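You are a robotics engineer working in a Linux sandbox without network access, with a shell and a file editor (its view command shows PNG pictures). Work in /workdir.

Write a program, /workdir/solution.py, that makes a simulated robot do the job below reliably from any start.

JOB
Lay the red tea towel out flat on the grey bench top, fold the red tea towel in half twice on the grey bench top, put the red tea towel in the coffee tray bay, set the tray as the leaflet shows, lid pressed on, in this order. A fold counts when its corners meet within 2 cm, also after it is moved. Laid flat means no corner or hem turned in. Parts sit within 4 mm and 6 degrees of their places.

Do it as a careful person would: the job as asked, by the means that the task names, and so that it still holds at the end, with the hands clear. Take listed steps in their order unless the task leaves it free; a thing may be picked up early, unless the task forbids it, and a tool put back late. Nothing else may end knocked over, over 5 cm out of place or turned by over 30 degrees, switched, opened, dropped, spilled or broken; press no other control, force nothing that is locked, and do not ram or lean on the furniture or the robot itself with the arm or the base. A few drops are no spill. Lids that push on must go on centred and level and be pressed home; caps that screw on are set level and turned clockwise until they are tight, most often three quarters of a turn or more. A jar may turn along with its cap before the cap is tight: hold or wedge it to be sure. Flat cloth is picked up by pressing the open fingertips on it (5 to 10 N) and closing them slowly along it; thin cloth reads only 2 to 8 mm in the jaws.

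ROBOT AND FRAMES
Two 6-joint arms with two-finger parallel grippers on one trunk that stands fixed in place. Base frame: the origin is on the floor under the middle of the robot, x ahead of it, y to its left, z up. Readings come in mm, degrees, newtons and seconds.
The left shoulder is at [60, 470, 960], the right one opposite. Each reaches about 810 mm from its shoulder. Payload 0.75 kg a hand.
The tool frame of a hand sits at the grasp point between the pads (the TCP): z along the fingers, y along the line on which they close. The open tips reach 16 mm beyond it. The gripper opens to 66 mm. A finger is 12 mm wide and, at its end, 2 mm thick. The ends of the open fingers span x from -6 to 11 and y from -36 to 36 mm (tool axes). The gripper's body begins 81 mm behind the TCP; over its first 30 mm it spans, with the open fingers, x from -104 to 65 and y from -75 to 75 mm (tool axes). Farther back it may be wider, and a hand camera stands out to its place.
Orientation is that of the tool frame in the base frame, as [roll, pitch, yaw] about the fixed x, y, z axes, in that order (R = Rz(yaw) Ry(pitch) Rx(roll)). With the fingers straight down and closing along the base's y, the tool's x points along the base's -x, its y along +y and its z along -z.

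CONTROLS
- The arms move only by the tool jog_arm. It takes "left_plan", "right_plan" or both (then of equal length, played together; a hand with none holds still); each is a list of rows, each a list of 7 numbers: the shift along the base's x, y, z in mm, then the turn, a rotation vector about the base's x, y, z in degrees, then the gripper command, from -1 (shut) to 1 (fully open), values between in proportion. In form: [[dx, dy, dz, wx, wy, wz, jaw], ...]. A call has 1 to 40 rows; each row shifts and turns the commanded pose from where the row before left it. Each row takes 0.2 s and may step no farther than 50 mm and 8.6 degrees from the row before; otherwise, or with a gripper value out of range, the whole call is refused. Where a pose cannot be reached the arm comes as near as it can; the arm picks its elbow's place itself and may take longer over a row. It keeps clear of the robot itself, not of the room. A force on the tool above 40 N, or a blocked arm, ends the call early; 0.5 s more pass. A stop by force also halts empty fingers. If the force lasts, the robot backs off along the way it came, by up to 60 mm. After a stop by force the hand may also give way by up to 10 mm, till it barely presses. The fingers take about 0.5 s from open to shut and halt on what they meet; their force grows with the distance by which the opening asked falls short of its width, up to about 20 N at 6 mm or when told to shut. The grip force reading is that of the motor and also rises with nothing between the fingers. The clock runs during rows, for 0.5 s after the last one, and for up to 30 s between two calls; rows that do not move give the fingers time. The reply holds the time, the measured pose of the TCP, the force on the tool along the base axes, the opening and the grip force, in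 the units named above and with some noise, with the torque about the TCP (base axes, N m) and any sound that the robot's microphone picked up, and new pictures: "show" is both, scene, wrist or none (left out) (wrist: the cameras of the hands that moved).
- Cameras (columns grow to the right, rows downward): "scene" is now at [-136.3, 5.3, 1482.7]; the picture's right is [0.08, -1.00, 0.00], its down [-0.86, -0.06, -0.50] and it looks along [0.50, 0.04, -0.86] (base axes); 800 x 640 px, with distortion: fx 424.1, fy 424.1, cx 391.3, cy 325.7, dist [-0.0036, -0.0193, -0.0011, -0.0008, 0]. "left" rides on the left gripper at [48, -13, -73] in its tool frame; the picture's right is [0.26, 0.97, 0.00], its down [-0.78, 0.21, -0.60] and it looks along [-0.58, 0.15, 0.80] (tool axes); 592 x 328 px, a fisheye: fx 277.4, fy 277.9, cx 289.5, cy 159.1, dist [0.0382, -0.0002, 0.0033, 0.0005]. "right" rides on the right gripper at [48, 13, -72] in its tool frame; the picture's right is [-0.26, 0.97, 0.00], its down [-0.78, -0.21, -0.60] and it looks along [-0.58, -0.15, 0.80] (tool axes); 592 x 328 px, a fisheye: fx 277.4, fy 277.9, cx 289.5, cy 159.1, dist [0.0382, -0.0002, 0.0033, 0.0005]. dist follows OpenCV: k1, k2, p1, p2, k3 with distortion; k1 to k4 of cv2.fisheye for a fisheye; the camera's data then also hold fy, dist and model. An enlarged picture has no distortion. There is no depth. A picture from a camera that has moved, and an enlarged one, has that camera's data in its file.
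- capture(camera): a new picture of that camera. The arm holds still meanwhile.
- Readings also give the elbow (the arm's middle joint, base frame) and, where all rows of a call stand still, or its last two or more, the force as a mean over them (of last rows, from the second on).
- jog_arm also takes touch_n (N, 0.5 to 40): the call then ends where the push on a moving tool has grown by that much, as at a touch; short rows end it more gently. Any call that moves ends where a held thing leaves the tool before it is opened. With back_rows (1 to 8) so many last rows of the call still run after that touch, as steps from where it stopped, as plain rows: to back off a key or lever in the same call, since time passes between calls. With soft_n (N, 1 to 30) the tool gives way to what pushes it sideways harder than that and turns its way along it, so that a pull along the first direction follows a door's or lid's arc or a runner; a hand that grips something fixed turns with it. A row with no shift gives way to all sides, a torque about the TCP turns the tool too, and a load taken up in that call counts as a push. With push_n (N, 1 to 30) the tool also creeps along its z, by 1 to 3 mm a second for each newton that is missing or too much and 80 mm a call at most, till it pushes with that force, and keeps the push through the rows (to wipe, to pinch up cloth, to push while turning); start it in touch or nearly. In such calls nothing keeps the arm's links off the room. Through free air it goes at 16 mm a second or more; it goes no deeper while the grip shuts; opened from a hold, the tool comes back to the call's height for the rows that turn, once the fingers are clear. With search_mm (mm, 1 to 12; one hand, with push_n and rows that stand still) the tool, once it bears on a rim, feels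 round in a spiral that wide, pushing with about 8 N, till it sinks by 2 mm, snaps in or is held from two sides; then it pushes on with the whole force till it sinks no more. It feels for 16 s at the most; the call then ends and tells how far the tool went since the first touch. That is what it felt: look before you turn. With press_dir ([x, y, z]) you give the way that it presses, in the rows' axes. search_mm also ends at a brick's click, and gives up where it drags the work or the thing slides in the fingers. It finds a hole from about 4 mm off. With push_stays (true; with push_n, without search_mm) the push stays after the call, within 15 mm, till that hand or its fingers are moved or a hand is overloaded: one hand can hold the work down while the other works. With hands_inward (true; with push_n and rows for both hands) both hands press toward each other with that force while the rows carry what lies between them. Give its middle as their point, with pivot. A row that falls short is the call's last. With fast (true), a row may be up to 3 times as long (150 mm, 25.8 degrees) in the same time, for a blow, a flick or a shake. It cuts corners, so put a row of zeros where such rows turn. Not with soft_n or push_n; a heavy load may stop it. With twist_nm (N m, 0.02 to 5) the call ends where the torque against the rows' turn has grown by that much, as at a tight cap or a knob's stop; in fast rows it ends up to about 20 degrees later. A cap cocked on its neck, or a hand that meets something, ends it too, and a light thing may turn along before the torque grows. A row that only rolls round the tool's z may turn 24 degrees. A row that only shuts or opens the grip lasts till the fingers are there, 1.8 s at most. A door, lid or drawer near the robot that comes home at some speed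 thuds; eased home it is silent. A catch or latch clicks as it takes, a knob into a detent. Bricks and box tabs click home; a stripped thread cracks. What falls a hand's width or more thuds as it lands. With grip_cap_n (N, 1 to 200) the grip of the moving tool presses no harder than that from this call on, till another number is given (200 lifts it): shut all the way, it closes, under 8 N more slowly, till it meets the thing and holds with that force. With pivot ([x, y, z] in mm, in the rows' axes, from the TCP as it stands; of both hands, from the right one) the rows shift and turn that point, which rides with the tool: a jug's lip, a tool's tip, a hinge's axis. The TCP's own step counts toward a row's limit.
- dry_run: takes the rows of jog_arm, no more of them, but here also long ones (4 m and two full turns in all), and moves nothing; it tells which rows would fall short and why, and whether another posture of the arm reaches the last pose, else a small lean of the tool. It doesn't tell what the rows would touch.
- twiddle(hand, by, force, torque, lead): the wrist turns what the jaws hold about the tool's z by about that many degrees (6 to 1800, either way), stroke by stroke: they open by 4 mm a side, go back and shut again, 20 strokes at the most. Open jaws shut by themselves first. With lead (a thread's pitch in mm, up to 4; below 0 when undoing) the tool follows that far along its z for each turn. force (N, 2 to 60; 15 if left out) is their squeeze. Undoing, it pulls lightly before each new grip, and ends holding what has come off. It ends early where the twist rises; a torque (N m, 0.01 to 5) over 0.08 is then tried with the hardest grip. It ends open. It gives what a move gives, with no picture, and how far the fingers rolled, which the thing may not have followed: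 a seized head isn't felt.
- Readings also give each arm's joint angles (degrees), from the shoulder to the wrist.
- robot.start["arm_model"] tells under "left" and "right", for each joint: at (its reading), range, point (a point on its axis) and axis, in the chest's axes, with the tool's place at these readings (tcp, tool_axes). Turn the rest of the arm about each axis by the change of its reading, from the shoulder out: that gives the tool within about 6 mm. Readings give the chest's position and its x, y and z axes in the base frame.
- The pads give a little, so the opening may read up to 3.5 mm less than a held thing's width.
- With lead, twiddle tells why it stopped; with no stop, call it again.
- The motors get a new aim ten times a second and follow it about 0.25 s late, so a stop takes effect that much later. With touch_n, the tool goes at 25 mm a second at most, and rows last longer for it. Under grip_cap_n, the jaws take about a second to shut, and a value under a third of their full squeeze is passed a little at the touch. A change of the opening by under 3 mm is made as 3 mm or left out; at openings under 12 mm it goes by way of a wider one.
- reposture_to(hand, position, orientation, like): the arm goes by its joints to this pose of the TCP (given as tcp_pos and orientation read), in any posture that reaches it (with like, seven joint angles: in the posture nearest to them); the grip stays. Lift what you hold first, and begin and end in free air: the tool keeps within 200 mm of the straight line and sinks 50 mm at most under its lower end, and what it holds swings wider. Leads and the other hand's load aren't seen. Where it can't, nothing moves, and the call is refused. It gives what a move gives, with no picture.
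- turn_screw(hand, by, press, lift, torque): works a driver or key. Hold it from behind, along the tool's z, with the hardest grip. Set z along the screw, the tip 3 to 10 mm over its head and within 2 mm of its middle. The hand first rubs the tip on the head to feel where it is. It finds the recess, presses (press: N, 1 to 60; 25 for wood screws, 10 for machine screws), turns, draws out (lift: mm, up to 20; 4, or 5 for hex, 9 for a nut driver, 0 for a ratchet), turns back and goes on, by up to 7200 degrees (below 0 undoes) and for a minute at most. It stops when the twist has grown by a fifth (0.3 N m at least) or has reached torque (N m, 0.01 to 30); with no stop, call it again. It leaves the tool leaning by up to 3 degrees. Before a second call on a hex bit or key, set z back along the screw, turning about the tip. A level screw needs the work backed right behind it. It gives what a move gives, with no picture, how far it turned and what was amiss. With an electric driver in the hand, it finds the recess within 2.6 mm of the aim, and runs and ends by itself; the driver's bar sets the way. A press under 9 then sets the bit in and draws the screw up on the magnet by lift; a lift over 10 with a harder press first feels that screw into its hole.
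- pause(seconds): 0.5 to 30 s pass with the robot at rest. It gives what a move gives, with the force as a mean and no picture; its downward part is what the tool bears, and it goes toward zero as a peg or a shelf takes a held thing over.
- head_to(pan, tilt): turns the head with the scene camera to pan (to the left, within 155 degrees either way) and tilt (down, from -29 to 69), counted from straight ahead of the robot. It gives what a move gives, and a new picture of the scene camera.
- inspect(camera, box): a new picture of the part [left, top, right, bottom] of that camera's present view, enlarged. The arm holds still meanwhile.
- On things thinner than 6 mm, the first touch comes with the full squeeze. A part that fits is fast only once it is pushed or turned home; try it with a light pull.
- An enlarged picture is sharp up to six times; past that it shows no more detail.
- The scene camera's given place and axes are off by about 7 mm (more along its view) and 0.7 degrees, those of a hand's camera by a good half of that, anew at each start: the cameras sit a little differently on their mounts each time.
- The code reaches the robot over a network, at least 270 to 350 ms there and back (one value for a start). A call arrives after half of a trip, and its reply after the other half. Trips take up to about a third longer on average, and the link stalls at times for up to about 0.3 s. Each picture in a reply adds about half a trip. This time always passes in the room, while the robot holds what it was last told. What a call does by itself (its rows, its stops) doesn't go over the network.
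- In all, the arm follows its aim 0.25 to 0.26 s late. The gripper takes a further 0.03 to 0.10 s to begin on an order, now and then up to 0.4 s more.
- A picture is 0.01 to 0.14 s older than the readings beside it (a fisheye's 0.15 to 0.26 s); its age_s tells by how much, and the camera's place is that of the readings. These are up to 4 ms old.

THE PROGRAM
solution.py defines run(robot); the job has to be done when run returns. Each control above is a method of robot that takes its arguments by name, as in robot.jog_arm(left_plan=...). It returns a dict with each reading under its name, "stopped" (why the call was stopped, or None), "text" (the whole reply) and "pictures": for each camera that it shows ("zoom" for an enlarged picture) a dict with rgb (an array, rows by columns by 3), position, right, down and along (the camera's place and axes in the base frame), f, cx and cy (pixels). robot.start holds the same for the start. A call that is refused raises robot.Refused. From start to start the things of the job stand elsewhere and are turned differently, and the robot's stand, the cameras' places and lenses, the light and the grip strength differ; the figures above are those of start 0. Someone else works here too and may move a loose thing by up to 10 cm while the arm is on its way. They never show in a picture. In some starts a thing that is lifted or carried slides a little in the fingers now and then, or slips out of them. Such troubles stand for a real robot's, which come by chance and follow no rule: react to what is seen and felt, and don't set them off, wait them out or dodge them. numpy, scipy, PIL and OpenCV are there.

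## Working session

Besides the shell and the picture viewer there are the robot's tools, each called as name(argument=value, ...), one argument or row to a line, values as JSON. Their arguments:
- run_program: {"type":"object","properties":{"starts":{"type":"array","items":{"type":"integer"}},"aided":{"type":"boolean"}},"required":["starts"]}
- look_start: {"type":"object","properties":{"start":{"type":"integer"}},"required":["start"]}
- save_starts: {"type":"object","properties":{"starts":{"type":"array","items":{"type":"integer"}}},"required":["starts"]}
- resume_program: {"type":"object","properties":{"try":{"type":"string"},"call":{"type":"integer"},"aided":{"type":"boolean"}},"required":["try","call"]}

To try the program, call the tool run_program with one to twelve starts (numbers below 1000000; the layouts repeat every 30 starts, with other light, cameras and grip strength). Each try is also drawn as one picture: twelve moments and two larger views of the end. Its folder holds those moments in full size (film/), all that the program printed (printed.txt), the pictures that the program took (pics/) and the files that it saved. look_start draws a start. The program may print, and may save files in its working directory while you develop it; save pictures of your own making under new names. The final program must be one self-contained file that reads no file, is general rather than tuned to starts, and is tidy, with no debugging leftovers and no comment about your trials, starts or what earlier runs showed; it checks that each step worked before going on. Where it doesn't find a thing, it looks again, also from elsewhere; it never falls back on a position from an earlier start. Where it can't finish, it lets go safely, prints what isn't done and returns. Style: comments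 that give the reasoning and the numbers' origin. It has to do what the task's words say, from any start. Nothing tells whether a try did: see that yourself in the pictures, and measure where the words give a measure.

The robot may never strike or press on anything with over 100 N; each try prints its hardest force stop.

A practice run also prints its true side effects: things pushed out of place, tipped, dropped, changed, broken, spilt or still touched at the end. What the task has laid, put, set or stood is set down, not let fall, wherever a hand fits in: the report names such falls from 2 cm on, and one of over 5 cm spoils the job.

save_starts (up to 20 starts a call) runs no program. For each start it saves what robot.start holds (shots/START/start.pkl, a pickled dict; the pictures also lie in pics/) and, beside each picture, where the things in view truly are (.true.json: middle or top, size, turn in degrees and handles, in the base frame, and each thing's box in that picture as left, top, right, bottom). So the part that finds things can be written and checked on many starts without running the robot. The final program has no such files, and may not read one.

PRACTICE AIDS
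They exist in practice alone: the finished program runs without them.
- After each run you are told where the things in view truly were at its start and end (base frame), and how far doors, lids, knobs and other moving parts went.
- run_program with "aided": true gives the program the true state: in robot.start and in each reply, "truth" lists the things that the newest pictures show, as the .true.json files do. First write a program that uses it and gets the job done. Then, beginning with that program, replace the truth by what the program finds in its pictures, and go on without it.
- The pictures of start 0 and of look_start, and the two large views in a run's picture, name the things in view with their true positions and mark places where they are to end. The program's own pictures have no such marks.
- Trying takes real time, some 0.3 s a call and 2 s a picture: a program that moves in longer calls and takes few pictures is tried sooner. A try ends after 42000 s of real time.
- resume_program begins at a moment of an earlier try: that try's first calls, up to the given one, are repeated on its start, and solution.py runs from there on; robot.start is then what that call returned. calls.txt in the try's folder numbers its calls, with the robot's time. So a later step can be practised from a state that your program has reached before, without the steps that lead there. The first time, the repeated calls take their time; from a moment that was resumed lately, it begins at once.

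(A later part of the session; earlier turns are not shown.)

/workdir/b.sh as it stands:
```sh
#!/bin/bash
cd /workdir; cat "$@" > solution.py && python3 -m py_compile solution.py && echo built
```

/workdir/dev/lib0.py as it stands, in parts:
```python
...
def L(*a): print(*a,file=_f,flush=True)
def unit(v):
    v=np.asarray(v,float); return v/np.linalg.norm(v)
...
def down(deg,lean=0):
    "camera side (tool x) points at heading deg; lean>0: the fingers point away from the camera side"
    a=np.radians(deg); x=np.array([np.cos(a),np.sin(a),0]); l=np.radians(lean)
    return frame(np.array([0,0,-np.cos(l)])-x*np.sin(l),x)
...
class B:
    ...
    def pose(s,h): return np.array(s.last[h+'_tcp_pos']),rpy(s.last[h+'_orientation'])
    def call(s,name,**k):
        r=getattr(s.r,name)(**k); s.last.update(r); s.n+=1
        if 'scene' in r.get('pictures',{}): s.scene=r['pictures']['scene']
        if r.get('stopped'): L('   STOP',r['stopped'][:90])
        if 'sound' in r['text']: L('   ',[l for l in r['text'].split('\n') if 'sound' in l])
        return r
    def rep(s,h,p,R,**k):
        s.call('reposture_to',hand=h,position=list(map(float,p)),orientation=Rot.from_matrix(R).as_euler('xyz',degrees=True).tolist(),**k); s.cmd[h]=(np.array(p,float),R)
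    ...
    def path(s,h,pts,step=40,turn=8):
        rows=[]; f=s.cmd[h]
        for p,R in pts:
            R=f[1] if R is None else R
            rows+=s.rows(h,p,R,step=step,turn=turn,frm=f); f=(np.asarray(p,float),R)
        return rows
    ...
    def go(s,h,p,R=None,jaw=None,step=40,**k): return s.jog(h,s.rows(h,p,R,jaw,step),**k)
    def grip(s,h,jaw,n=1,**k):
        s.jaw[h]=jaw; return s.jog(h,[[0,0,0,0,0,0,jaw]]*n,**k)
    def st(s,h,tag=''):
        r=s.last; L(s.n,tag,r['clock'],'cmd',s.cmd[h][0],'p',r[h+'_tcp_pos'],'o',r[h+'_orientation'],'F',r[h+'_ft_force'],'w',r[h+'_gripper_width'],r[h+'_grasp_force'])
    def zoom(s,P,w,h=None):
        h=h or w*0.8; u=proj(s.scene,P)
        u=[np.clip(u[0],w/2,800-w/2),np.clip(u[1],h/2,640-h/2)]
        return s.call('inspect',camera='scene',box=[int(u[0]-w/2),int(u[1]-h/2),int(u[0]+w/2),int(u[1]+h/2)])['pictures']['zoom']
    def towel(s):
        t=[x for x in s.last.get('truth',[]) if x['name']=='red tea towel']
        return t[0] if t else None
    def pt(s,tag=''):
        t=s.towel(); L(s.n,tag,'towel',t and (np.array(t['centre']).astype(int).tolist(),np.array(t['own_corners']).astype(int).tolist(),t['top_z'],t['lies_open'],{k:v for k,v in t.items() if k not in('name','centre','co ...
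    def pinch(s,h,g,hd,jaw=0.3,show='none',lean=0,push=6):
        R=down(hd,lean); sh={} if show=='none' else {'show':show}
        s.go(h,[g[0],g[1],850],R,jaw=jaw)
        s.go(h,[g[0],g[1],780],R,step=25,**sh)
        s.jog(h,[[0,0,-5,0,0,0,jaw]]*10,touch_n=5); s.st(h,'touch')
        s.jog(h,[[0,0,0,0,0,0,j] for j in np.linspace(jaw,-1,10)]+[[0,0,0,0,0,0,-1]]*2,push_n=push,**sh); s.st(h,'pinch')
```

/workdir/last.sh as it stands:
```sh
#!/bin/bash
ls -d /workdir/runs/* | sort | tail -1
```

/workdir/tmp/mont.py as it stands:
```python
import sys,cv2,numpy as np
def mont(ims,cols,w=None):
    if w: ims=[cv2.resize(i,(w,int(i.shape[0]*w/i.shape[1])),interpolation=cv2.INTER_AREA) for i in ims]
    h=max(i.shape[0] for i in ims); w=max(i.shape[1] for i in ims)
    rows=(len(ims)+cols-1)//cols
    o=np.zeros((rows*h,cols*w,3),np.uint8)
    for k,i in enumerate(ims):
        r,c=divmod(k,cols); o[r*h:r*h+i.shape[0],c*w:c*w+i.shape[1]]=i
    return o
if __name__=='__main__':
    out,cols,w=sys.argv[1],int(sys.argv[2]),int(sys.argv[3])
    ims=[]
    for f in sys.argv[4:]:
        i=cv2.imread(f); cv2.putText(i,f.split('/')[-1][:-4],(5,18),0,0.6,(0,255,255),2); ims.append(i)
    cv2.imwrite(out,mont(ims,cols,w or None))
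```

View /workdir/tmp/m.png

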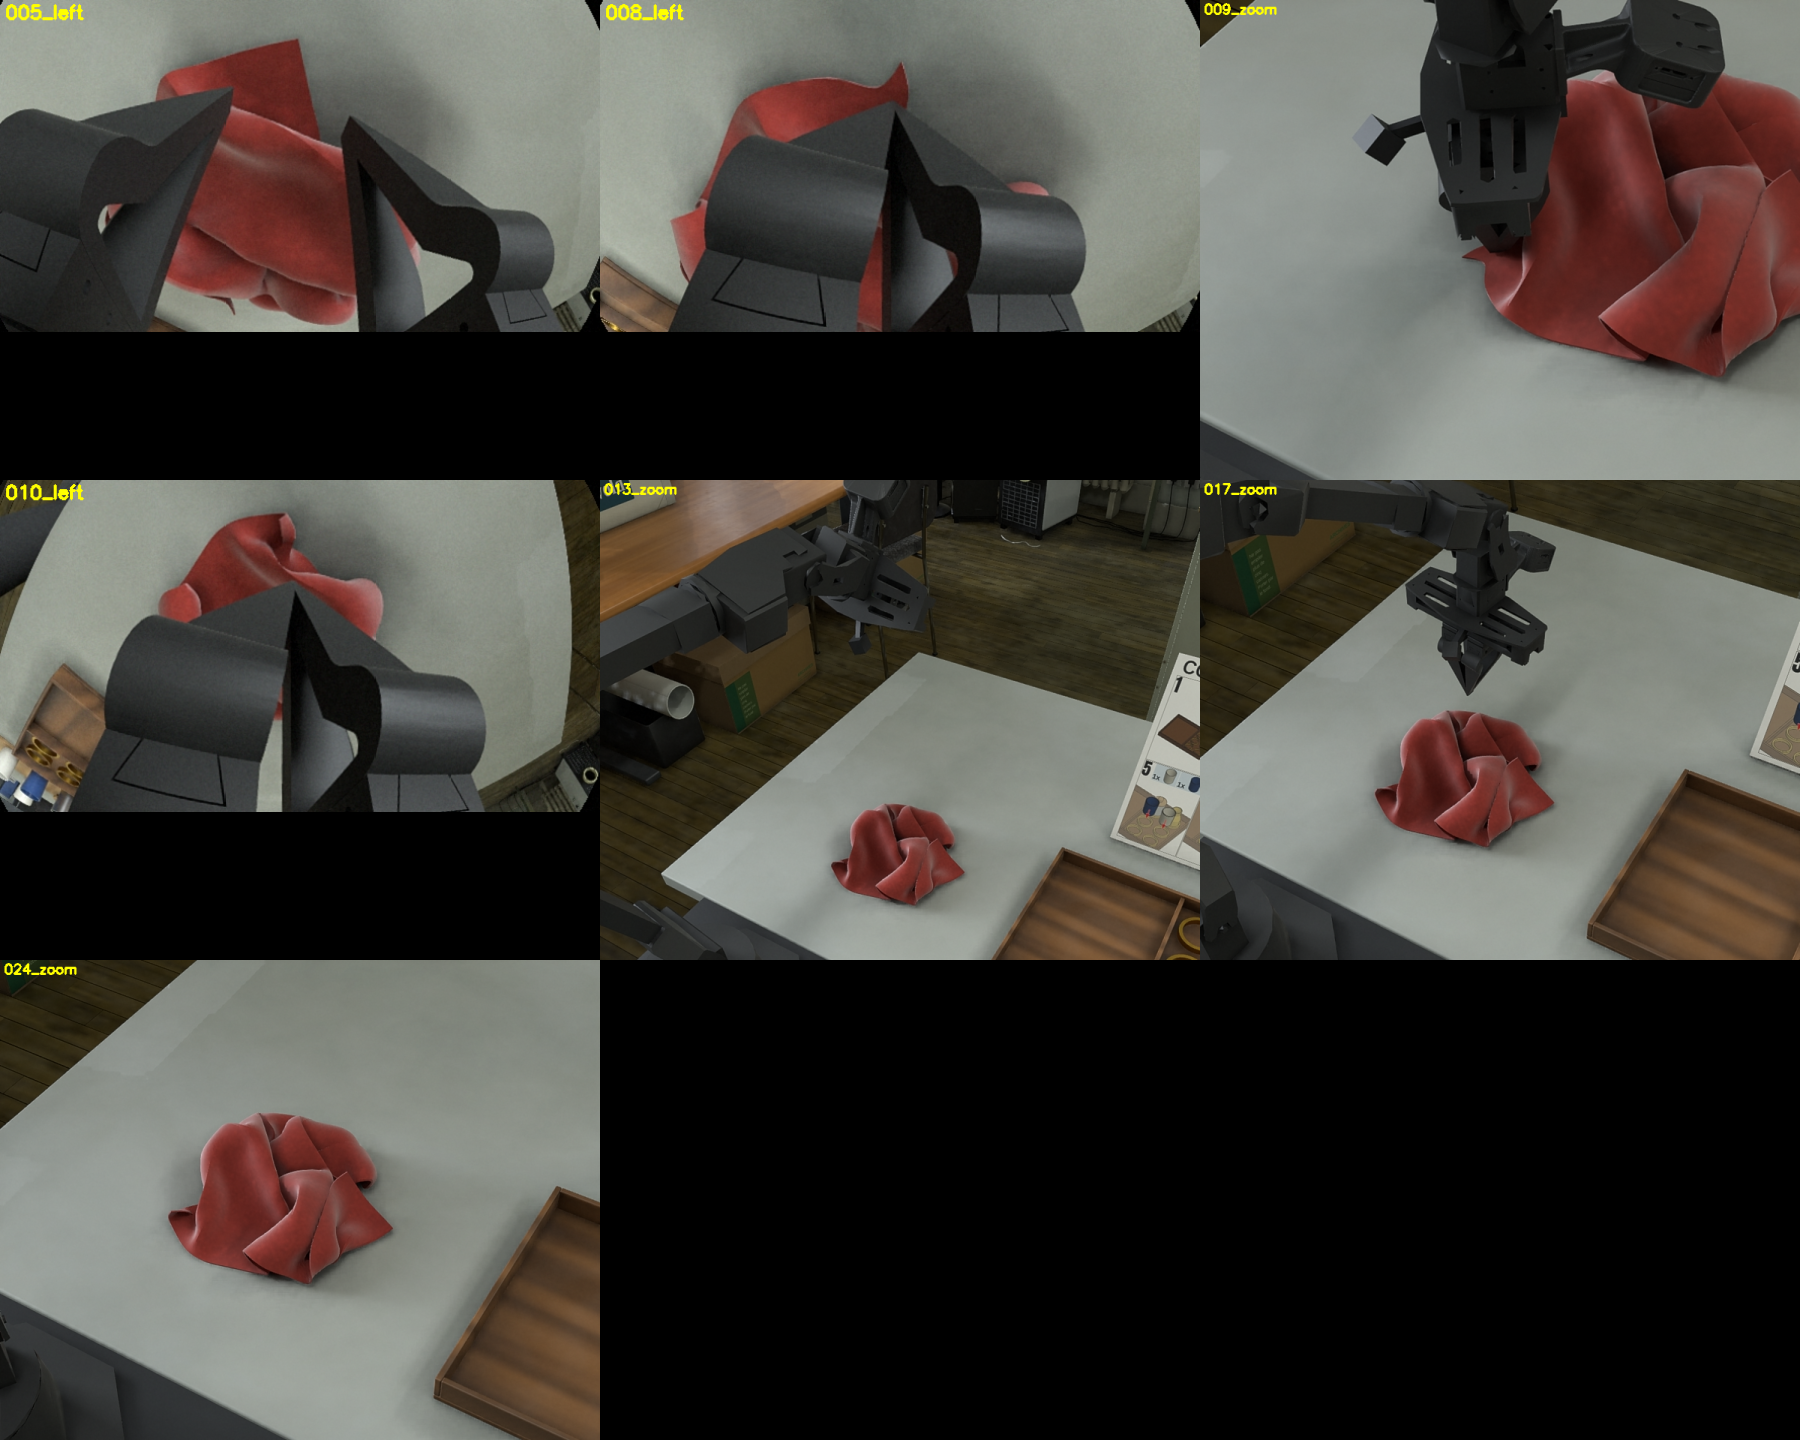

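```bash
cd /workdir && cat > dev/e.py <<'E'
def run(robot):
    b=B(robot); h='left'
    b.call('head_to',pan=30,tilt=50)
    b.pt()
    t=b.towel(); m=np.array(t['centre']); C=np.array(t['own_corners'])
    c=C[np.argmax(np.linalg.norm((C-m)[:,:2],axis=1))]; d=unit((m-c)*[1,1,0])
    hd=np.degrees(np.arctan2(-d[1],-d[0])); L(hd)
    if abs(hd)<60: hd+=180
    g=c+d*38
    b.pinch(h,g,hd,jaw=0.5,show='wrist',push=8)
    b.go(h,[g[0],g[1],900],step=20,show='wrist'); b.st(h,'lift'); b.pt()
    b.go(h,[450,400,1180],down(180,50),step=25); b.st(h,'lift'); b.pt()
    b.zoom([450,400,950],400); b.pt()
    b.go(h,[650,400,1150],down(180,40),step=25); b.st(h,'lift'); b.pt()
    b.go(h,[450,400,900],down(180,0),step=25); b.st(h,'lift'); b.pt()
    b.go(h,[250,400,780],down(180,0),step=25); b.st(h,'lift'); b.pt()
    b.zoom([450,400,800],300); b.pt()
    b.grip(h,0.3)
    b.go(h,[250,400,900]); b.go(h,[200,700,1000])
    b.zoom([450,400,740],240); b.pt()
E
./b.sh dev/lib0.py dev/e.py; cat > show.sh <<'E'
#!/bin/bash
# show.sh cols width [skip]: logs and montage of the newest run(s)
cd /workdir; n=$(./last.sh | xargs basename | cut -d_ -f1); fs=""
for d in runs/${n}_*; do echo "== $d"; [ -z "$Q" ] && cat $d/log.txt; cat $d/printed.txt | tail -15; fs="$fs $(ls $d/pics/*${K:-}.png | tail -n +${3:-5})"; done
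python3 tmp/mont.py tmp/m.png $1 $2 $fs
E
chmod +x show.sh
```

```text
built
```

run_program(
  starts=[0,2,10],
  aided=true,
)

```text
start 0: the program ran to its end; ended at 34 s after 16 calls; force stops 0; side effects: none; picture: runs/008_start0/film.png
truly, at the start (base frame, mm): red tea towel middle [454.0, 464.0, 760.0], its own corners [[468.0, 531.0, 741.0], [540.0, 422.0, 748.0], [477.0, 410.0, 784.0], [369.0, 550.0, 741.0]], 27% lying open; grey bench top top [625.0, 160.0, 740.0], turned -90.0 degrees; coffee tray bay top [445.0, 133.0, 745.0], turned -90.0 degrees; espresso cup middle [314.0, -205.0, 777.0], turned -88.0 degrees; espresso cup middle [398.0, -202.0, 777.0], turned -88.0 degrees; espresso cup middle [584.0, -310.0, 777.0], turned 0.0 degrees; espresso cup middle [396.0, -332.0, 775.0], turned -52.0 degrees; sugar pot middle [482.0, -199.0, 779.0], turned -88.0 degrees; milk flask middle [617.0, -209.0, 782.0], turned -23.0 degrees; sugar pot lid middle [485.0, -283.0, 762.0], turned -88.0 degrees; coffee tray middle [445.0, 50.0, 755.0], turned -90.0 degrees
truly, at the end (base frame, mm): red tea towel middle [426.0, 410.0, 753.0], its own corners [[479.0, 411.0, 741.0], [634.0, 431.0, 741.0], [504.0, 339.0, 741.0], [234.0, 388.0, 778.0]], 39% lying open; grey bench top top [625.0, 160.0, 740.0], turned -90.0 degrees; coffee tray bay top [445.0, 133.0, 745.0], turned -90.0 degrees; espresso cup middle [314.0, -205.0, 777.0], turned -88.0 degrees; espresso cup middle [398.0, -202.0, 777.0], turned -88.0 degrees; espresso cup middle [584.0, -310.0, 777.0], turned 0.0 degrees; espresso cup middle [396.0, -332.0, 775.0], turned -52.0 degrees; sugar pot middle [482.0, -199.0, 779.0], turned -88.0 degrees; milk flask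 middle [617.0, -209.0, 782.0], turned -23.0 degrees; sugar pot lid middle [485.0, -283.0, 762.0], turned -88.0 degrees

start 2: the program ran to its end; ended at 40 s after 16 calls; force stops 0; side effects: none; picture: runs/008_start2/film.png
truly, at the start (base frame, mm): red tea towel middle [332.0, 327.0, 761.0], its own corners [[353.0, 397.0, 743.0], [428.0, 305.0, 763.0], [341.0, 194.0, 741.0], [248.0, 415.0, 741.0]], 26% lying open; grey bench top top [575.0, 10.0, 740.0], turned -90.0 degrees; coffee tray bay top [395.0, -17.0, 745.0], turned -90.0 degrees; espresso cup middle [280.0, -345.0, 777.0], turned -94.0 degrees; espresso cup middle [364.0, -351.0, 777.0], turned -94.0 degrees; espresso cup middle [275.0, -429.0, 777.0], turned -94.0 degrees; espresso cup middle [345.0, -438.0, 777.0], turned 4.0 degrees; sugar pot middle [448.0, -356.0, 779.0], turned -94.0 degrees; milk flask middle [535.0, -395.0, 786.0], turned 73.0 degrees; sugar pot lid middle [455.0, -427.0, 762.0], turned 178.0 degrees; coffee tray middle [395.0, -100.0, 755.0], turned -90.0 degrees; crockery board middle [397.0, -395.0, 744.0], turned -94.0 degrees; leaflet middle [705.0, -180.0, 873.0], turned -90.0 degrees
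truly, at the end (base frame, mm): red tea towel middle [453.0, 406.0, 749.0], its own corners [[591.0, 371.0, 741.0], [412.0, 395.0, 741.0], [209.0, 442.0, 747.0], [589.0, 387.0, 741.0]], 44% lying open; grey bench top top [575.0, 10.0, 740.0], turned -90.0 degrees; coffee tray bay top [395.0, -17.0, 745.0], turned -90.0 degrees; espresso cup middle [280.0, -345.0, 777.0], turned -94.0 degrees; espresso cup middle [364.0, -351.0, 777.0], turned -94.0 degrees; espresso cup middle [275.0, -429.0, 777.0], turned -94.0 degrees; espresso cup middle [345.0, -438.0, 777.0], turned 4.0 degrees; sugar pot middle [448.0, -356.0, 779.0], turned -94.0 degrees; milk flask middle [535.0, -395.0, 786.0], turned 73.0 degrees; sugar pot lid middle [455.0, -427.0, 762.0], turned 178.0 degrees; coffee tray middle [395.0, -100.0, 755.0], turned -90.0 degrees; crockery board middle [397.0, -395.0, 744.0], turned -94.0 degrees; leaflet middle [705.0, -180.0, 873.0], turned -90.0 degrees

start 10: the program ran to its end; ended at 38 s after 16 calls; force stops 0; side effects: none; picture: runs/008_start10/film.png
truly, at the start (base frame, mm): red tea towel middle [483.0, 353.0, 762.0], its own corners [[497.0, 419.0, 754.0], [570.0, 294.0, 763.0], [440.0, 199.0, 741.0], [410.0, 477.0, 743.0]], 33% lying open; grey bench top top [625.0, 60.0, 740.0], turned -90.0 degrees; coffee tray bay top [445.0, 33.0, 745.0], turned -90.0 degrees; espresso cup middle [321.0, -307.0, 777.0], turned -89.0 degrees; espresso cup middle [405.0, -305.0, 777.0], turned -89.0 degrees; espresso cup middle [323.0, -391.0, 777.0], turned -89.0 degrees; espresso cup middle [407.0, -389.0, 777.0], turned -89.0 degrees; sugar pot middle [489.0, -303.0, 779.0], turned -89.0 degrees; milk flask middle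 [595.0, -293.0, 786.0], turned -53.0 degrees; sugar pot lid middle [614.0, -390.0, 761.0], turned 87.0 degrees; coffee tray middle [445.0, -50.0, 755.0], turned -90.0 degrees; crockery board middle [442.0, -346.0, 744.0], turned -89.0 degrees; leaflet middle [755.0, -130.0, 873.0], turned -90.0 degrees
truly, at the end (base frame, mm): red tea towel middle [453.0, 407.0, 752.0], its own corners [[481.0, 455.0, 741.0], [419.0, 382.0, 741.0], [217.0, 426.0, 747.0], [537.0, 367.0, 742.0]], 35% lying open; grey bench top top [625.0, 60.0, 740.0], turned -90.0 degrees; coffee tray bay top [445.0, 33.0, 745.0], turned -90.0 degrees; espresso cup middle [321.0, -307.0, 777.0], turned -89.0 degrees; espresso cup middle [405.0, -305.0, 777.0], turned -89.0 degrees; espresso cup middle [323.0, -391.0, 777.0], turned -89.0 degrees; espresso cup middle [407.0, -389.0, 777.0], turned -89.0 degrees; sugar pot middle [489.0, -303.0, 779.0], turned -89.0 degrees; milk flask middle [595.0, -293.0, 786.0], turned -53.0 degrees; sugar pot lid middle [614.0, -390.0, 761.0], turned 87.0 degrees; coffee tray middle [445.0, -50.0, 755.0], turned -90.0 degrees; crockery board middle [442.0, -346.0, 744.0], turned -89.0 degrees; leaflet middle [755.0, -130.0, 873.0], turned -90.0 degrees
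```

```bash
cd /workdir; ./show.sh 6 330
```

```text
== runs/008_start0
1  towel ([454, 464, 760], [[468, 531, 741], [540, 422, 748], [477, 410, 784], [369, 550, 741]], 806.0, 0.27, {})
134.66494078139087
   STOP stopped in row 8 (left hand): the force on the tool changed by as much as was asked; the c
4 touch 8.1 cmd [395.7 523.  757.9] p [397.5, 521.5, 757.9] o [-179.5, 1.0, 134.7] F [-0.8, 0.3, 4.2] w 48.6 0.1
5 pinch 11.8 cmd [395.7 523.  758.2] p [401.0, 522.7, 758.2] o [179.8, 1.4, 134.6] F [-0.6, 1.1, 9.1] w 7.2 12.5
6 lift 14.4 cmd [395.7 523.  900. ] p [394.8, 521.8, 887.3] o [-178.5, 0.3, 134.6] F [-0.6, 0.1, -3.0] w 2.2 2.2
6  towel ([451, 470, 781], [[467, 531, 741], [542, 426, 749], [481, 419, 767], [388, 546, 891]], 891.0, 0.23, {})
7 lift 18.0 cmd [ 450.  400. 1180.] p [458.2, 399.2, 1163.0] o [179.3, 49.4, 179.6] F [0.2, 0.9, -3.5] w 2.2 2.7
7  towel ([499, 398, 998], [[536, 384, 933], [566, 429, 806], [507, 321, 878], [440, 400, 1144]], 1167.0, 0.14, {})
8  towel ([493, 398, 998], [[519, 390, 930], [554, 425, 803], [479, 315, 879], [440, 400, 1144]], 1168.0, 0.13, {})
9 lift 21.4 cmd [ 650.  400. 1150.] p [656.6, 398.5, 1136.8] o [179.4, 39.8, 179.5] F [-9.4, 1.0, -6.2] w 2.2 2.3
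9  towel ([695, 395, 966], [[721, 381, 900], [775, 418, 775], [682, 317, 844], [636, 398, 1121]], 1136.0, 0.14, {})
10 lift 24.8 cmd [450. 400. 900.] p [454.0, 402.0, 897.6] o [179.6, 0.8, -179.8] F [2.1, -0.6, 1.7] w 2.2 2.3
10  towel ([552, 415, 780], [[600, 394, 757], [736, 432, 741], [599, 338, 742], [436, 411, 894]], 894.0, 0.3, {})
11 lift 27.7 cmd [250. 400. 780.] p [258.6, 399.4, 779.7] o [179.6, 1.0, 180.0] F [2.8, -0.2, -1.5] w 2.2 2.1
11  towel ([426, 410, 753], [[479, 411, 741], [635, 431, 741], [505, 339, 742], [228, 397, 777]], 784.0, 0.39, {})
12  towel ([425, 410, 753], [[479, 411, 741], [634, 431, 741], [504, 339, 742], [228, 397, 777]], 783.0, 0.38, {})
16  towel ([426, 410, 753], [[479, 411, 741], [634, 431, 741], [504, 339, 741], [234, 388, 778]], 785.0, 0.39, {})
== runs/008_start10
1  towel ([483, 353, 762], [[497, 419, 754], [570, 294, 763], [440, 199, 741], [410, 477, 743]], 821.0, 0.33, {})
-105.6008378066155
   STOP stopped in row 8 (left hand): the force on the tool changed by as much as was asked; the c
4 touch 8.4 cmd [450.2 235.6 758.2] p [449.8, 237.7, 758.2] o [-180.0, 1.3, -105.4] F [-1.0, -0.3, 3.1] w 49.9 0.1
5 pinch 16.4 cmd [450.2 235.6 758. ] p [453.3, 235.2, 758.0] o [-179.1, 1.0, -105.4] F [-2.2, 1.9, 10.1] w 3.4 2.3
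6 lift 19.0 cmd [450.2 235.6 900. ] p [448.9, 239.3, 880.2] o [178.8, 1.9, -105.0] F [-0.6, 0.5, -2.3] w 2.5 23.2
6  towel ([484, 342, 778], [[493, 419, 753], [580, 296, 754], [455, 206, 870], [409, 479, 743]], 878.0, 0.34, {})
7 lift 22.5 cmd [ 450.  400. 1180.] p [455.1, 396.6, 1168.1] o [-178.7, 49.2, -179.5] F [2.9, -1.8, 0.7] w 2.5 22.8
7  towel ([482, 403, 966], [[469, 479, 750], [421, 361, 946], [441, 379, 1144], [455, 420, 835]], 1175.0, 0.09, {})
8  towel ([484, 414, 968], [[464, 494, 755], [439, 376, 942], [441, 379, 1146], [457, 439, 839]], 1177.0, 0.09, {})
9 lift 25.8 cmd [ 650.  400. 1150.] p [653.8, 395.2, 1134.9] o [-178.6, 39.2, -179.7] F [-8.8, 2.2, -5.0] w 2.5 23.1
9  towel ([675, 406, 928], [[580, 454, 741], [668, 340, 903], [636, 379, 1113], [676, 382, 796]], 1139.0, 0.1, {})
10 lift 29.2 cmd [450. 400. 900.] p [453.6, 401.0, 898.2] o [-178.9, 0.4, -179.3] F [1.0, 0.2, 2.1] w 2.5 22.4
10  towel ([587, 412, 771], [[588, 462, 741], [530, 398, 741], [426, 384, 890], [651, 386, 741]], 895.0, 0.24, {})
11 lift 32.1 cmd [250. 400. 780.] p [255.3, 400.0, 779.7] o [-179.0, 0.3, -179.9] F [2.5, -0.4, -0.3] w 2.5 22.9
11  towel ([453, 407, 753], [[481, 455, 741], [419, 383, 741], [227, 382, 771], [537, 367, 742]], 777.0, 0.35, {})
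12  towel ([453, 406, 753], [[481, 455, 741], [419, 382, 741], [227, 381, 770], [537, 367, 742]], 777.0, 0.34, {})
16  towel ([453, 407, 752], [[481, 455, 741], [419, 382, 741], [217, 426, 747], [537, 367, 742]], 777.0, 0.35, {})
== runs/008_start2
1  towel ([332, 327, 761], [[353, 397, 743], [428, 305, 763], [341, 194, 741], [248, 415, 741]], 804.0, 0.26, {})
-86.12874376801437
   STOP stopped in row 8 (left hand): the force on the tool changed by as much as was asked; the c
4 touch 9.0 cmd [338.4 231.9 758.4] p [336.1, 232.4, 758.4] o [-179.3, 1.0, -86.5] F [0.1, 0.6, 4.9] w 50.0 1.0
5 pinch 17.2 cmd [338.4 231.9 759.6] p [337.4, 228.9, 759.6] o [-179.0, 0.4, -86.6] F [-1.3, 0.8, 9.6] w 8.0 26.7
6 lift 19.8 cmd [338.4 231.9 900. ] p [334.8, 233.2, 887.0] o [179.9, 1.9, -86.6] F [-0.2, -0.4, -2.9] w 2.4 11.5
6  towel ([336, 320, 775], [[354, 397, 742], [435, 315, 765], [353, 199, 880], [244, 416, 741]], 887.0, 0.28, {})
7 lift 23.8 cmd [ 450.  400. 1180.] p [452.7, 395.1, 1163.5] o [-179.8, 47.8, 179.1] F [1.0, -0.8, -2.2] w 2.4 12.1
7  towel ([494, 401, 933], [[504, 393, 741], [469, 366, 927], [428, 390, 1125], [442, 425, 783]], 1157.0, 0.1, {})
8  towel ([488, 392, 934], [[500, 385, 741], [456, 357, 930], [428, 389, 1126], [441, 393, 784]], 1158.0, 0.09, {})
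9 lift 27.0 cmd [ 650.  400. 1150.] p [650.6, 395.3, 1136.7] o [-179.2, 38.7, 179.2] F [-8.9, 0.3, -5.8] w 2.4 12.0
9  towel ([677, 392, 903], [[596, 375, 741], [656, 348, 900], [620, 389, 1103], [650, 384, 750]], 1129.0, 0.1, {})
10 lift 30.4 cmd [450. 400. 900.] p [450.2, 398.9, 896.9] o [-178.7, -0.2, 180.0] F [1.8, -0.8, 0.9] w 2.4 12.2
10  towel ([593, 400, 772], [[598, 376, 741], [549, 411, 741], [414, 416, 893], [631, 398, 743]], 898.0, 0.27, {})
11 lift 33.3 cmd [250. 400. 780.] p [250.6, 398.8, 780.6] o [-178.8, -0.3, 179.4] F [3.6, -0.2, 0.0] w 2.4 12.5
11  towel ([453, 405, 750], [[591, 370, 741], [412, 395, 741], [212, 408, 778], [590, 387, 741]], 781.0, 0.42, {})
12  towel ([453, 405, 750], [[591, 370, 741], [412, 395, 741], [211, 409, 778], [589, 387, 741]], 781.0, 0.42, {})
16  towel ([453, 406, 749], [[591, 371, 741], [412, 395, 741], [209, 442, 747], [589, 387, 741]], 770.0, 0.44, {})
```

View /workdir/tmp/m.png

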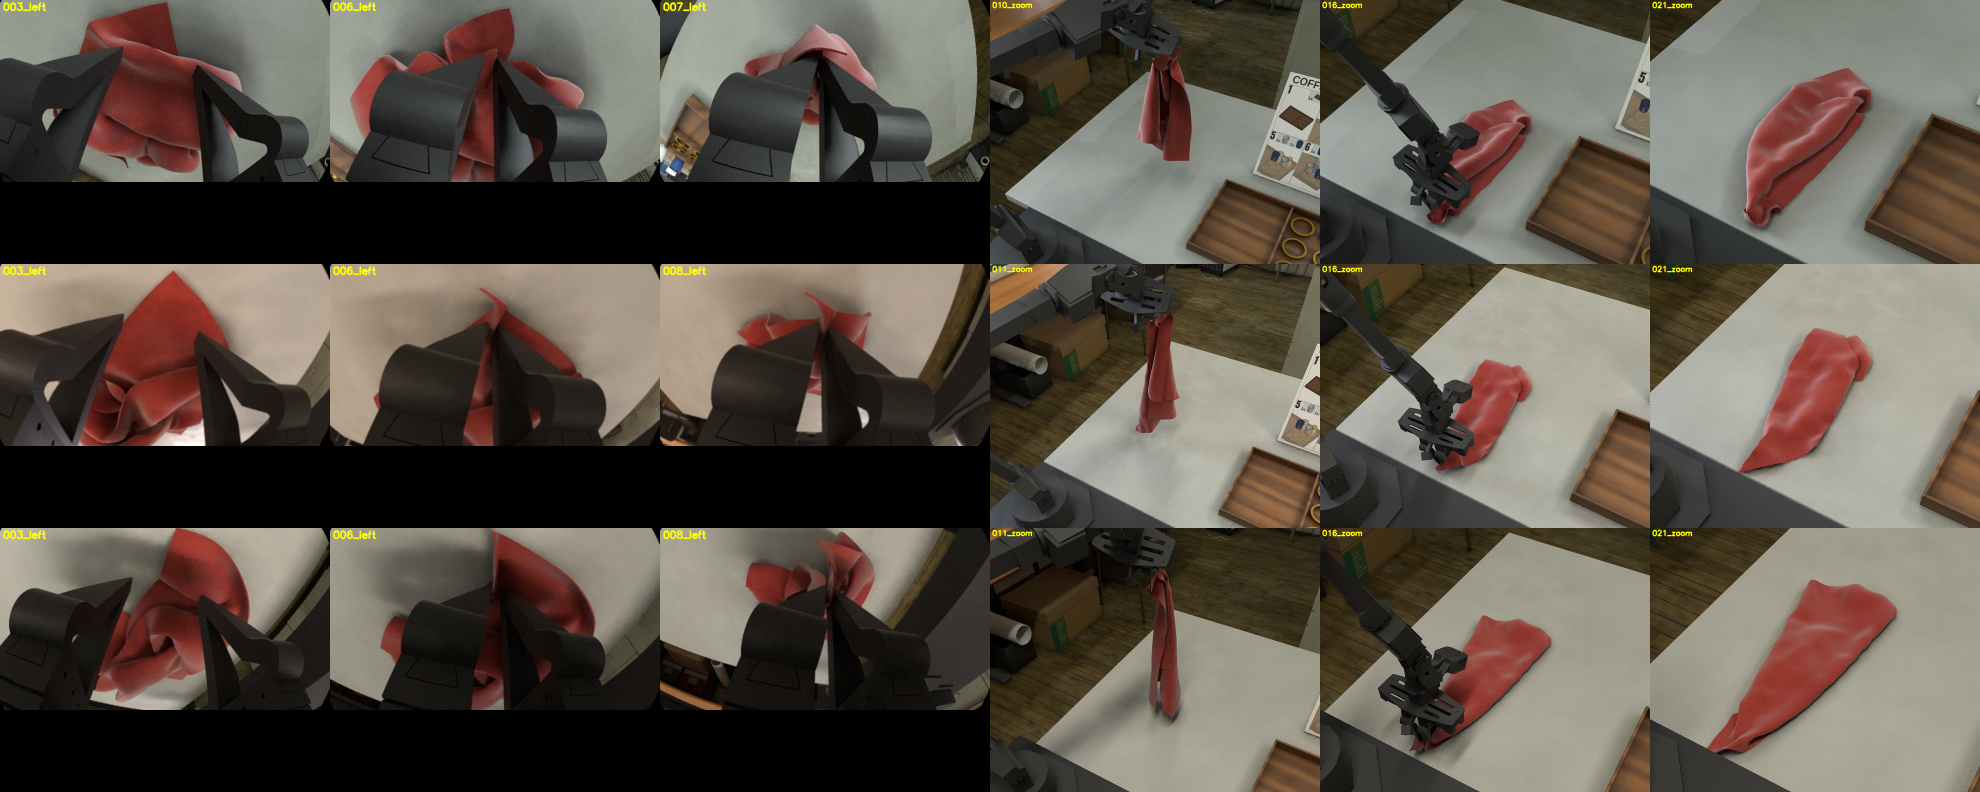

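```bash
cd /workdir && cat >> dev/lib0.py <<'E'
SIDE={'left':1,'right':-1}
def shoulder(h): return np.array([60.,470*SIDE[h],960])
def Ry(a): return Rot.from_euler('y',a,degrees=True).as_matrix()
def Rz(a): return Rot.from_euler('z',a,degrees=True).as_matrix()
def ik(h,p,R):
    s=-SIDE[h]; w=np.asarray(p,float)-200*R[:,2]-shoulder(h); psi=np.degrees(np.arctan2(w[1],w[0])); r=np.hypot(w[0],w[1]); d=np.linalg.norm(w)
    if d>604: return None
    a=np.degrees(np.arccos((305.9**2+d*d-300**2)/(2*305.9*d))); e=np.degrees(np.arccos((d*d-305.9**2-300**2)/(2*305.9*300)))
    q1=np.degrees(np.arctan2(r,w[2]))-a-11.31; q3=e+11.31
    M=(Rz(psi)@Ry(q1+q3)).T@R
    q5=np.degrees(np.arccos(np.clip(M[2,2],-1,1))); q4=np.degrees(np.arctan2(M[1,2],M[0,2]))
    if abs(q4)>90: q4-=180*np.sign(q4); q5=-q5
    N=(Rz(q4)@Ry(q5)).T@M; q6=np.degrees(np.arctan2(N[1,0],N[0,0]))
    return np.array([s*psi,q1,0,q3,s*q4,q5,s*q6])
def radial(h,p,pitch):
    "tool in the arm's own vertical plane; pitch 0 level, 90 straight down"
    w=np.asarray(p,float)-shoulder(h); return Rz(np.degrees(np.arctan2(w[1],w[0])))@Ry(90+pitch)
def post(b,h,p,R):
    q=ik(h,p,R); b.rep(h,p,R,like=q.tolist())
def both(b,L_,R_,step=25,turn=6,**k):
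    rl=b.path('left',L_,step,turn); rr=b.path('right',R_,step,turn); n=max(len(rl),len(rr))
    out={}
    for h,(p,R) in (('left',L_[-1]),('right',R_[-1])):
        p0,R0=b.cmd[h]; R=R0 if R is None else R
        out[h+'_plan']=[[*map(float,(np.array(p)-p0)/n),*map(float,Rot.from_matrix(R@R0.T).as_rotvec(degrees=True)/n),b.jaw[h]]]*n; b.cmd[h]=(np.array(p,float),R)
    return b.call('jog_arm',**out,**k)
def q(b,h): L('   q',h,b.last[h+'_joint angles'],'ik',ik(h,*b.cmd[h]))
E
cat > dev/e.py <<'E'
def lowest(b):
    C=np.array(b.towel()['own_corners']); return C[np.argmin(C[:,2])]
def airgrab(b,g):
    for i in range(3):
        b.call('pause',seconds=1.5); b.pt('wait')
    c=lowest(b); R=radial(g,c,5); p=c+[0,0,28]+R[:,2]*0
    b.grip(g,1); post(b,g,p-R[:,2]*90,R); b.st(g,'pre'); q(b,g)
    b.call('capture',camera=g); b.zoom([400,0,1100],420); b.pt()
    c=lowest(b); p=c+[0,0,30]
    b.go(g,p,R,step=20); b.go(g,b.cmd[g][0]+p-b.pose(g)[0],show='wrist'); b.st(g,'at'); b.pt()
    b.grip(g,-1,show='wrist'); b.st(g,'shut'); b.pt()
def run(robot):
    b=B(robot); h='left'
    b.call('head_to',pan=0,tilt=45)
    p=[300,-450,1100]; post(b,'right',p,radial('right',p,45))
    t=b.towel(); m=np.array(t['centre']); C=np.array(t['own_corners'])
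    c=C[np.argmax(np.linalg.norm((C-m)[:,:2],axis=1))]; d=unit((m-c)*[1,1,0])
    hd=np.degrees(np.arctan2(-d[1],-d[0]))
    if abs(hd)<60: hd+=180
    g=c+d*38
    b.pinch(h,g,hd,jaw=0.5,push=8)
    b.go(h,[g[0],g[1],950],step=25); 
    p=[400,350,1300]; b.go(h,p,radial(h,p,25),step=25); q(b,h)
    H=[400,0,1370]; b.go(h,H,radial(h,H,5),step=15); q(b,h); b.st(h,'hold')
    airgrab(b,'right')
    pl=[400,150,1250]; pr=[400,-50,1250]
    both(b,[(pl,radial('left',pl,5))],[(pr,radial('right',pr,5))]); q(b,'right')
    b.grip('left',1); p=[330,300,1250]; b.go('left',p,radial('left',p,5)); b.pt('released')
    b.go('right',H,radial('right',H,5),step=10); b.st('right','hold')
    airgrab(b,'left')
    pl=[400,230,1150]; pr=[400,-120,1150]
    both(b,[(pl,radial('left',pl,5))],[(pr,radial('right',pr,5))]); b.pt('350'); b.zoom([400,50,1050],420)
    pl=[400,280,1150]
    both(b,[(pl,radial('left',pl,5))],[(pr,radial('right',pr,5))]); b.pt('400'); b.zoom([400,50,1050],420); b.st('left'); b.st('right')
E
./b.sh dev/lib0.py dev/e.py
```

```text
built
```

run_program(
  starts=[0,2],
  aided=true,
)

```text
start 0: the program ran to its end; ended at 80 s after 37 calls; force stops 0; side effects: ct towel is still touched; picture: runs/009_start0/film.png
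truly, at the start (base frame, mm): red tea towel middle [454.0, 464.0, 760.0], its own corners [[468.0, 531.0, 741.0], [540.0, 422.0, 748.0], [477.0, 410.0, 784.0], [369.0, 550.0, 741.0]], 27% lying open; grey bench top top [625.0, 160.0, 740.0], turned -90.0 degrees; coffee tray bay top [445.0, 133.0, 745.0], turned -90.0 degrees; espresso cup middle [314.0, -205.0, 777.0], turned -88.0 degrees; espresso cup middle [398.0, -202.0, 777.0], turned -88.0 degrees; espresso cup middle [584.0, -310.0, 777.0], turned 0.0 degrees; espresso cup middle [396.0, -332.0, 775.0], turned -52.0 degrees; sugar pot middle [482.0, -199.0, 779.0], turned -88.0 degrees; milk flask middle [617.0, -209.0, 782.0], turned -23.0 degrees; sugar pot lid middle [485.0, -283.0, 762.0], turned -88.0 degrees; coffee tray middle [445.0, 50.0, 755.0], turned -90.0 degrees
truly, at the end (base frame, mm): red tea towel middle [386.0, -51.0, 988.0], its own corners [[407.0, -102.0, 883.0], [396.0, -74.0, 1193.0], [416.0, 27.0, 955.0], [325.0, -45.0, 761.0]], 14% lying open; grey bench top top [625.0, 160.0, 740.0], turned -90.0 degrees; coffee tray bay top [445.0, 133.0, 745.0], turned -90.0 degrees; espresso cup middle [314.0, -205.0, 777.0], turned -88.0 degrees; espresso cup middle [398.0, -202.0, 777.0], turned -88.0 degrees; espresso cup middle [584.0, -310.0, 777.0], turned 0.0 degrees; espresso cup middle [396.0, -332.0, 775.0], turned -52.0 degrees; sugar pot middle [482.0, -199.0, 779.0], turned -88.0 degrees; milk flask middle [617.0, -209.0, 782.0], turned -23.0 degrees; sugar pot lid middle [485.0, -283.0, 762.0], turned -88.0 degrees; coffee tray middle [445.0, 50.0, 755.0], turned -90.0 degrees

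start 2: the program ran to its end; ended at 80 s after 37 calls; force stops 0; side effects: ct towel is still touched; picture: runs/009_start2/film.png
truly, at the start (base frame, mm): red tea towel middle [332.0, 327.0, 761.0], its own corners [[353.0, 397.0, 743.0], [428.0, 305.0, 763.0], [341.0, 194.0, 741.0], [248.0, 415.0, 741.0]], 26% lying open; grey bench top top [575.0, 10.0, 740.0], turned -90.0 degrees; coffee tray bay top [395.0, -17.0, 745.0], turned -90.0 degrees; espresso cup middle [280.0, -345.0, 777.0], turned -94.0 degrees; espresso cup middle [364.0, -351.0, 777.0], turned -94.0 degrees; espresso cup middle [275.0, -429.0, 777.0], turned -94.0 degrees; espresso cup middle [345.0, -438.0, 777.0], turned 4.0 degrees; sugar pot middle [448.0, -356.0, 779.0], turned -94.0 degrees; milk flask middle [535.0, -395.0, 786.0], turned 73.0 degrees; sugar pot lid middle [455.0, -427.0, 762.0], turned 178.0 degrees; coffee tray middle [395.0, -100.0, 755.0], turned -90.0 degrees; crockery board middle [397.0, -395.0, 744.0], turned -94.0 degrees; leaflet middle [705.0, -180.0, 873.0], turned -90.0 degrees
truly, at the end (base frame, mm): red tea towel middle [400.0, 240.0, 930.0], its own corners [[411.0, 221.0, 741.0], [327.0, 253.0, 920.0], [397.0, 280.0, 1126.0], [372.0, 249.0, 799.0]], 11% lying open; grey bench top top [575.0, 10.0, 740.0], turned -90.0 degrees; coffee tray bay top [395.0, -16.0, 745.0], turned -90.0 degrees; espresso cup middle [280.0, -345.0, 777.0], turned -94.0 degrees; espresso cup middle [364.0, -351.0, 777.0], turned -94.0 degrees; espresso cup middle [275.0, -429.0, 777.0], turned -94.0 degrees; espresso cup middle [345.0, -438.0, 777.0], turned 4.0 degrees; sugar pot middle [448.0, -356.0, 779.0], turned -94.0 degrees;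 milk flask middle [535.0, -395.0, 786.0], turned 73.0 degrees; sugar pot lid middle [455.0, -427.0, 762.0], turned 178.0 degrees; coffee tray middle [395.0, -100.0, 755.0], turned -90.0 degrees; leaflet middle [705.0, -180.0, 873.0], turned -90.0 degrees
```

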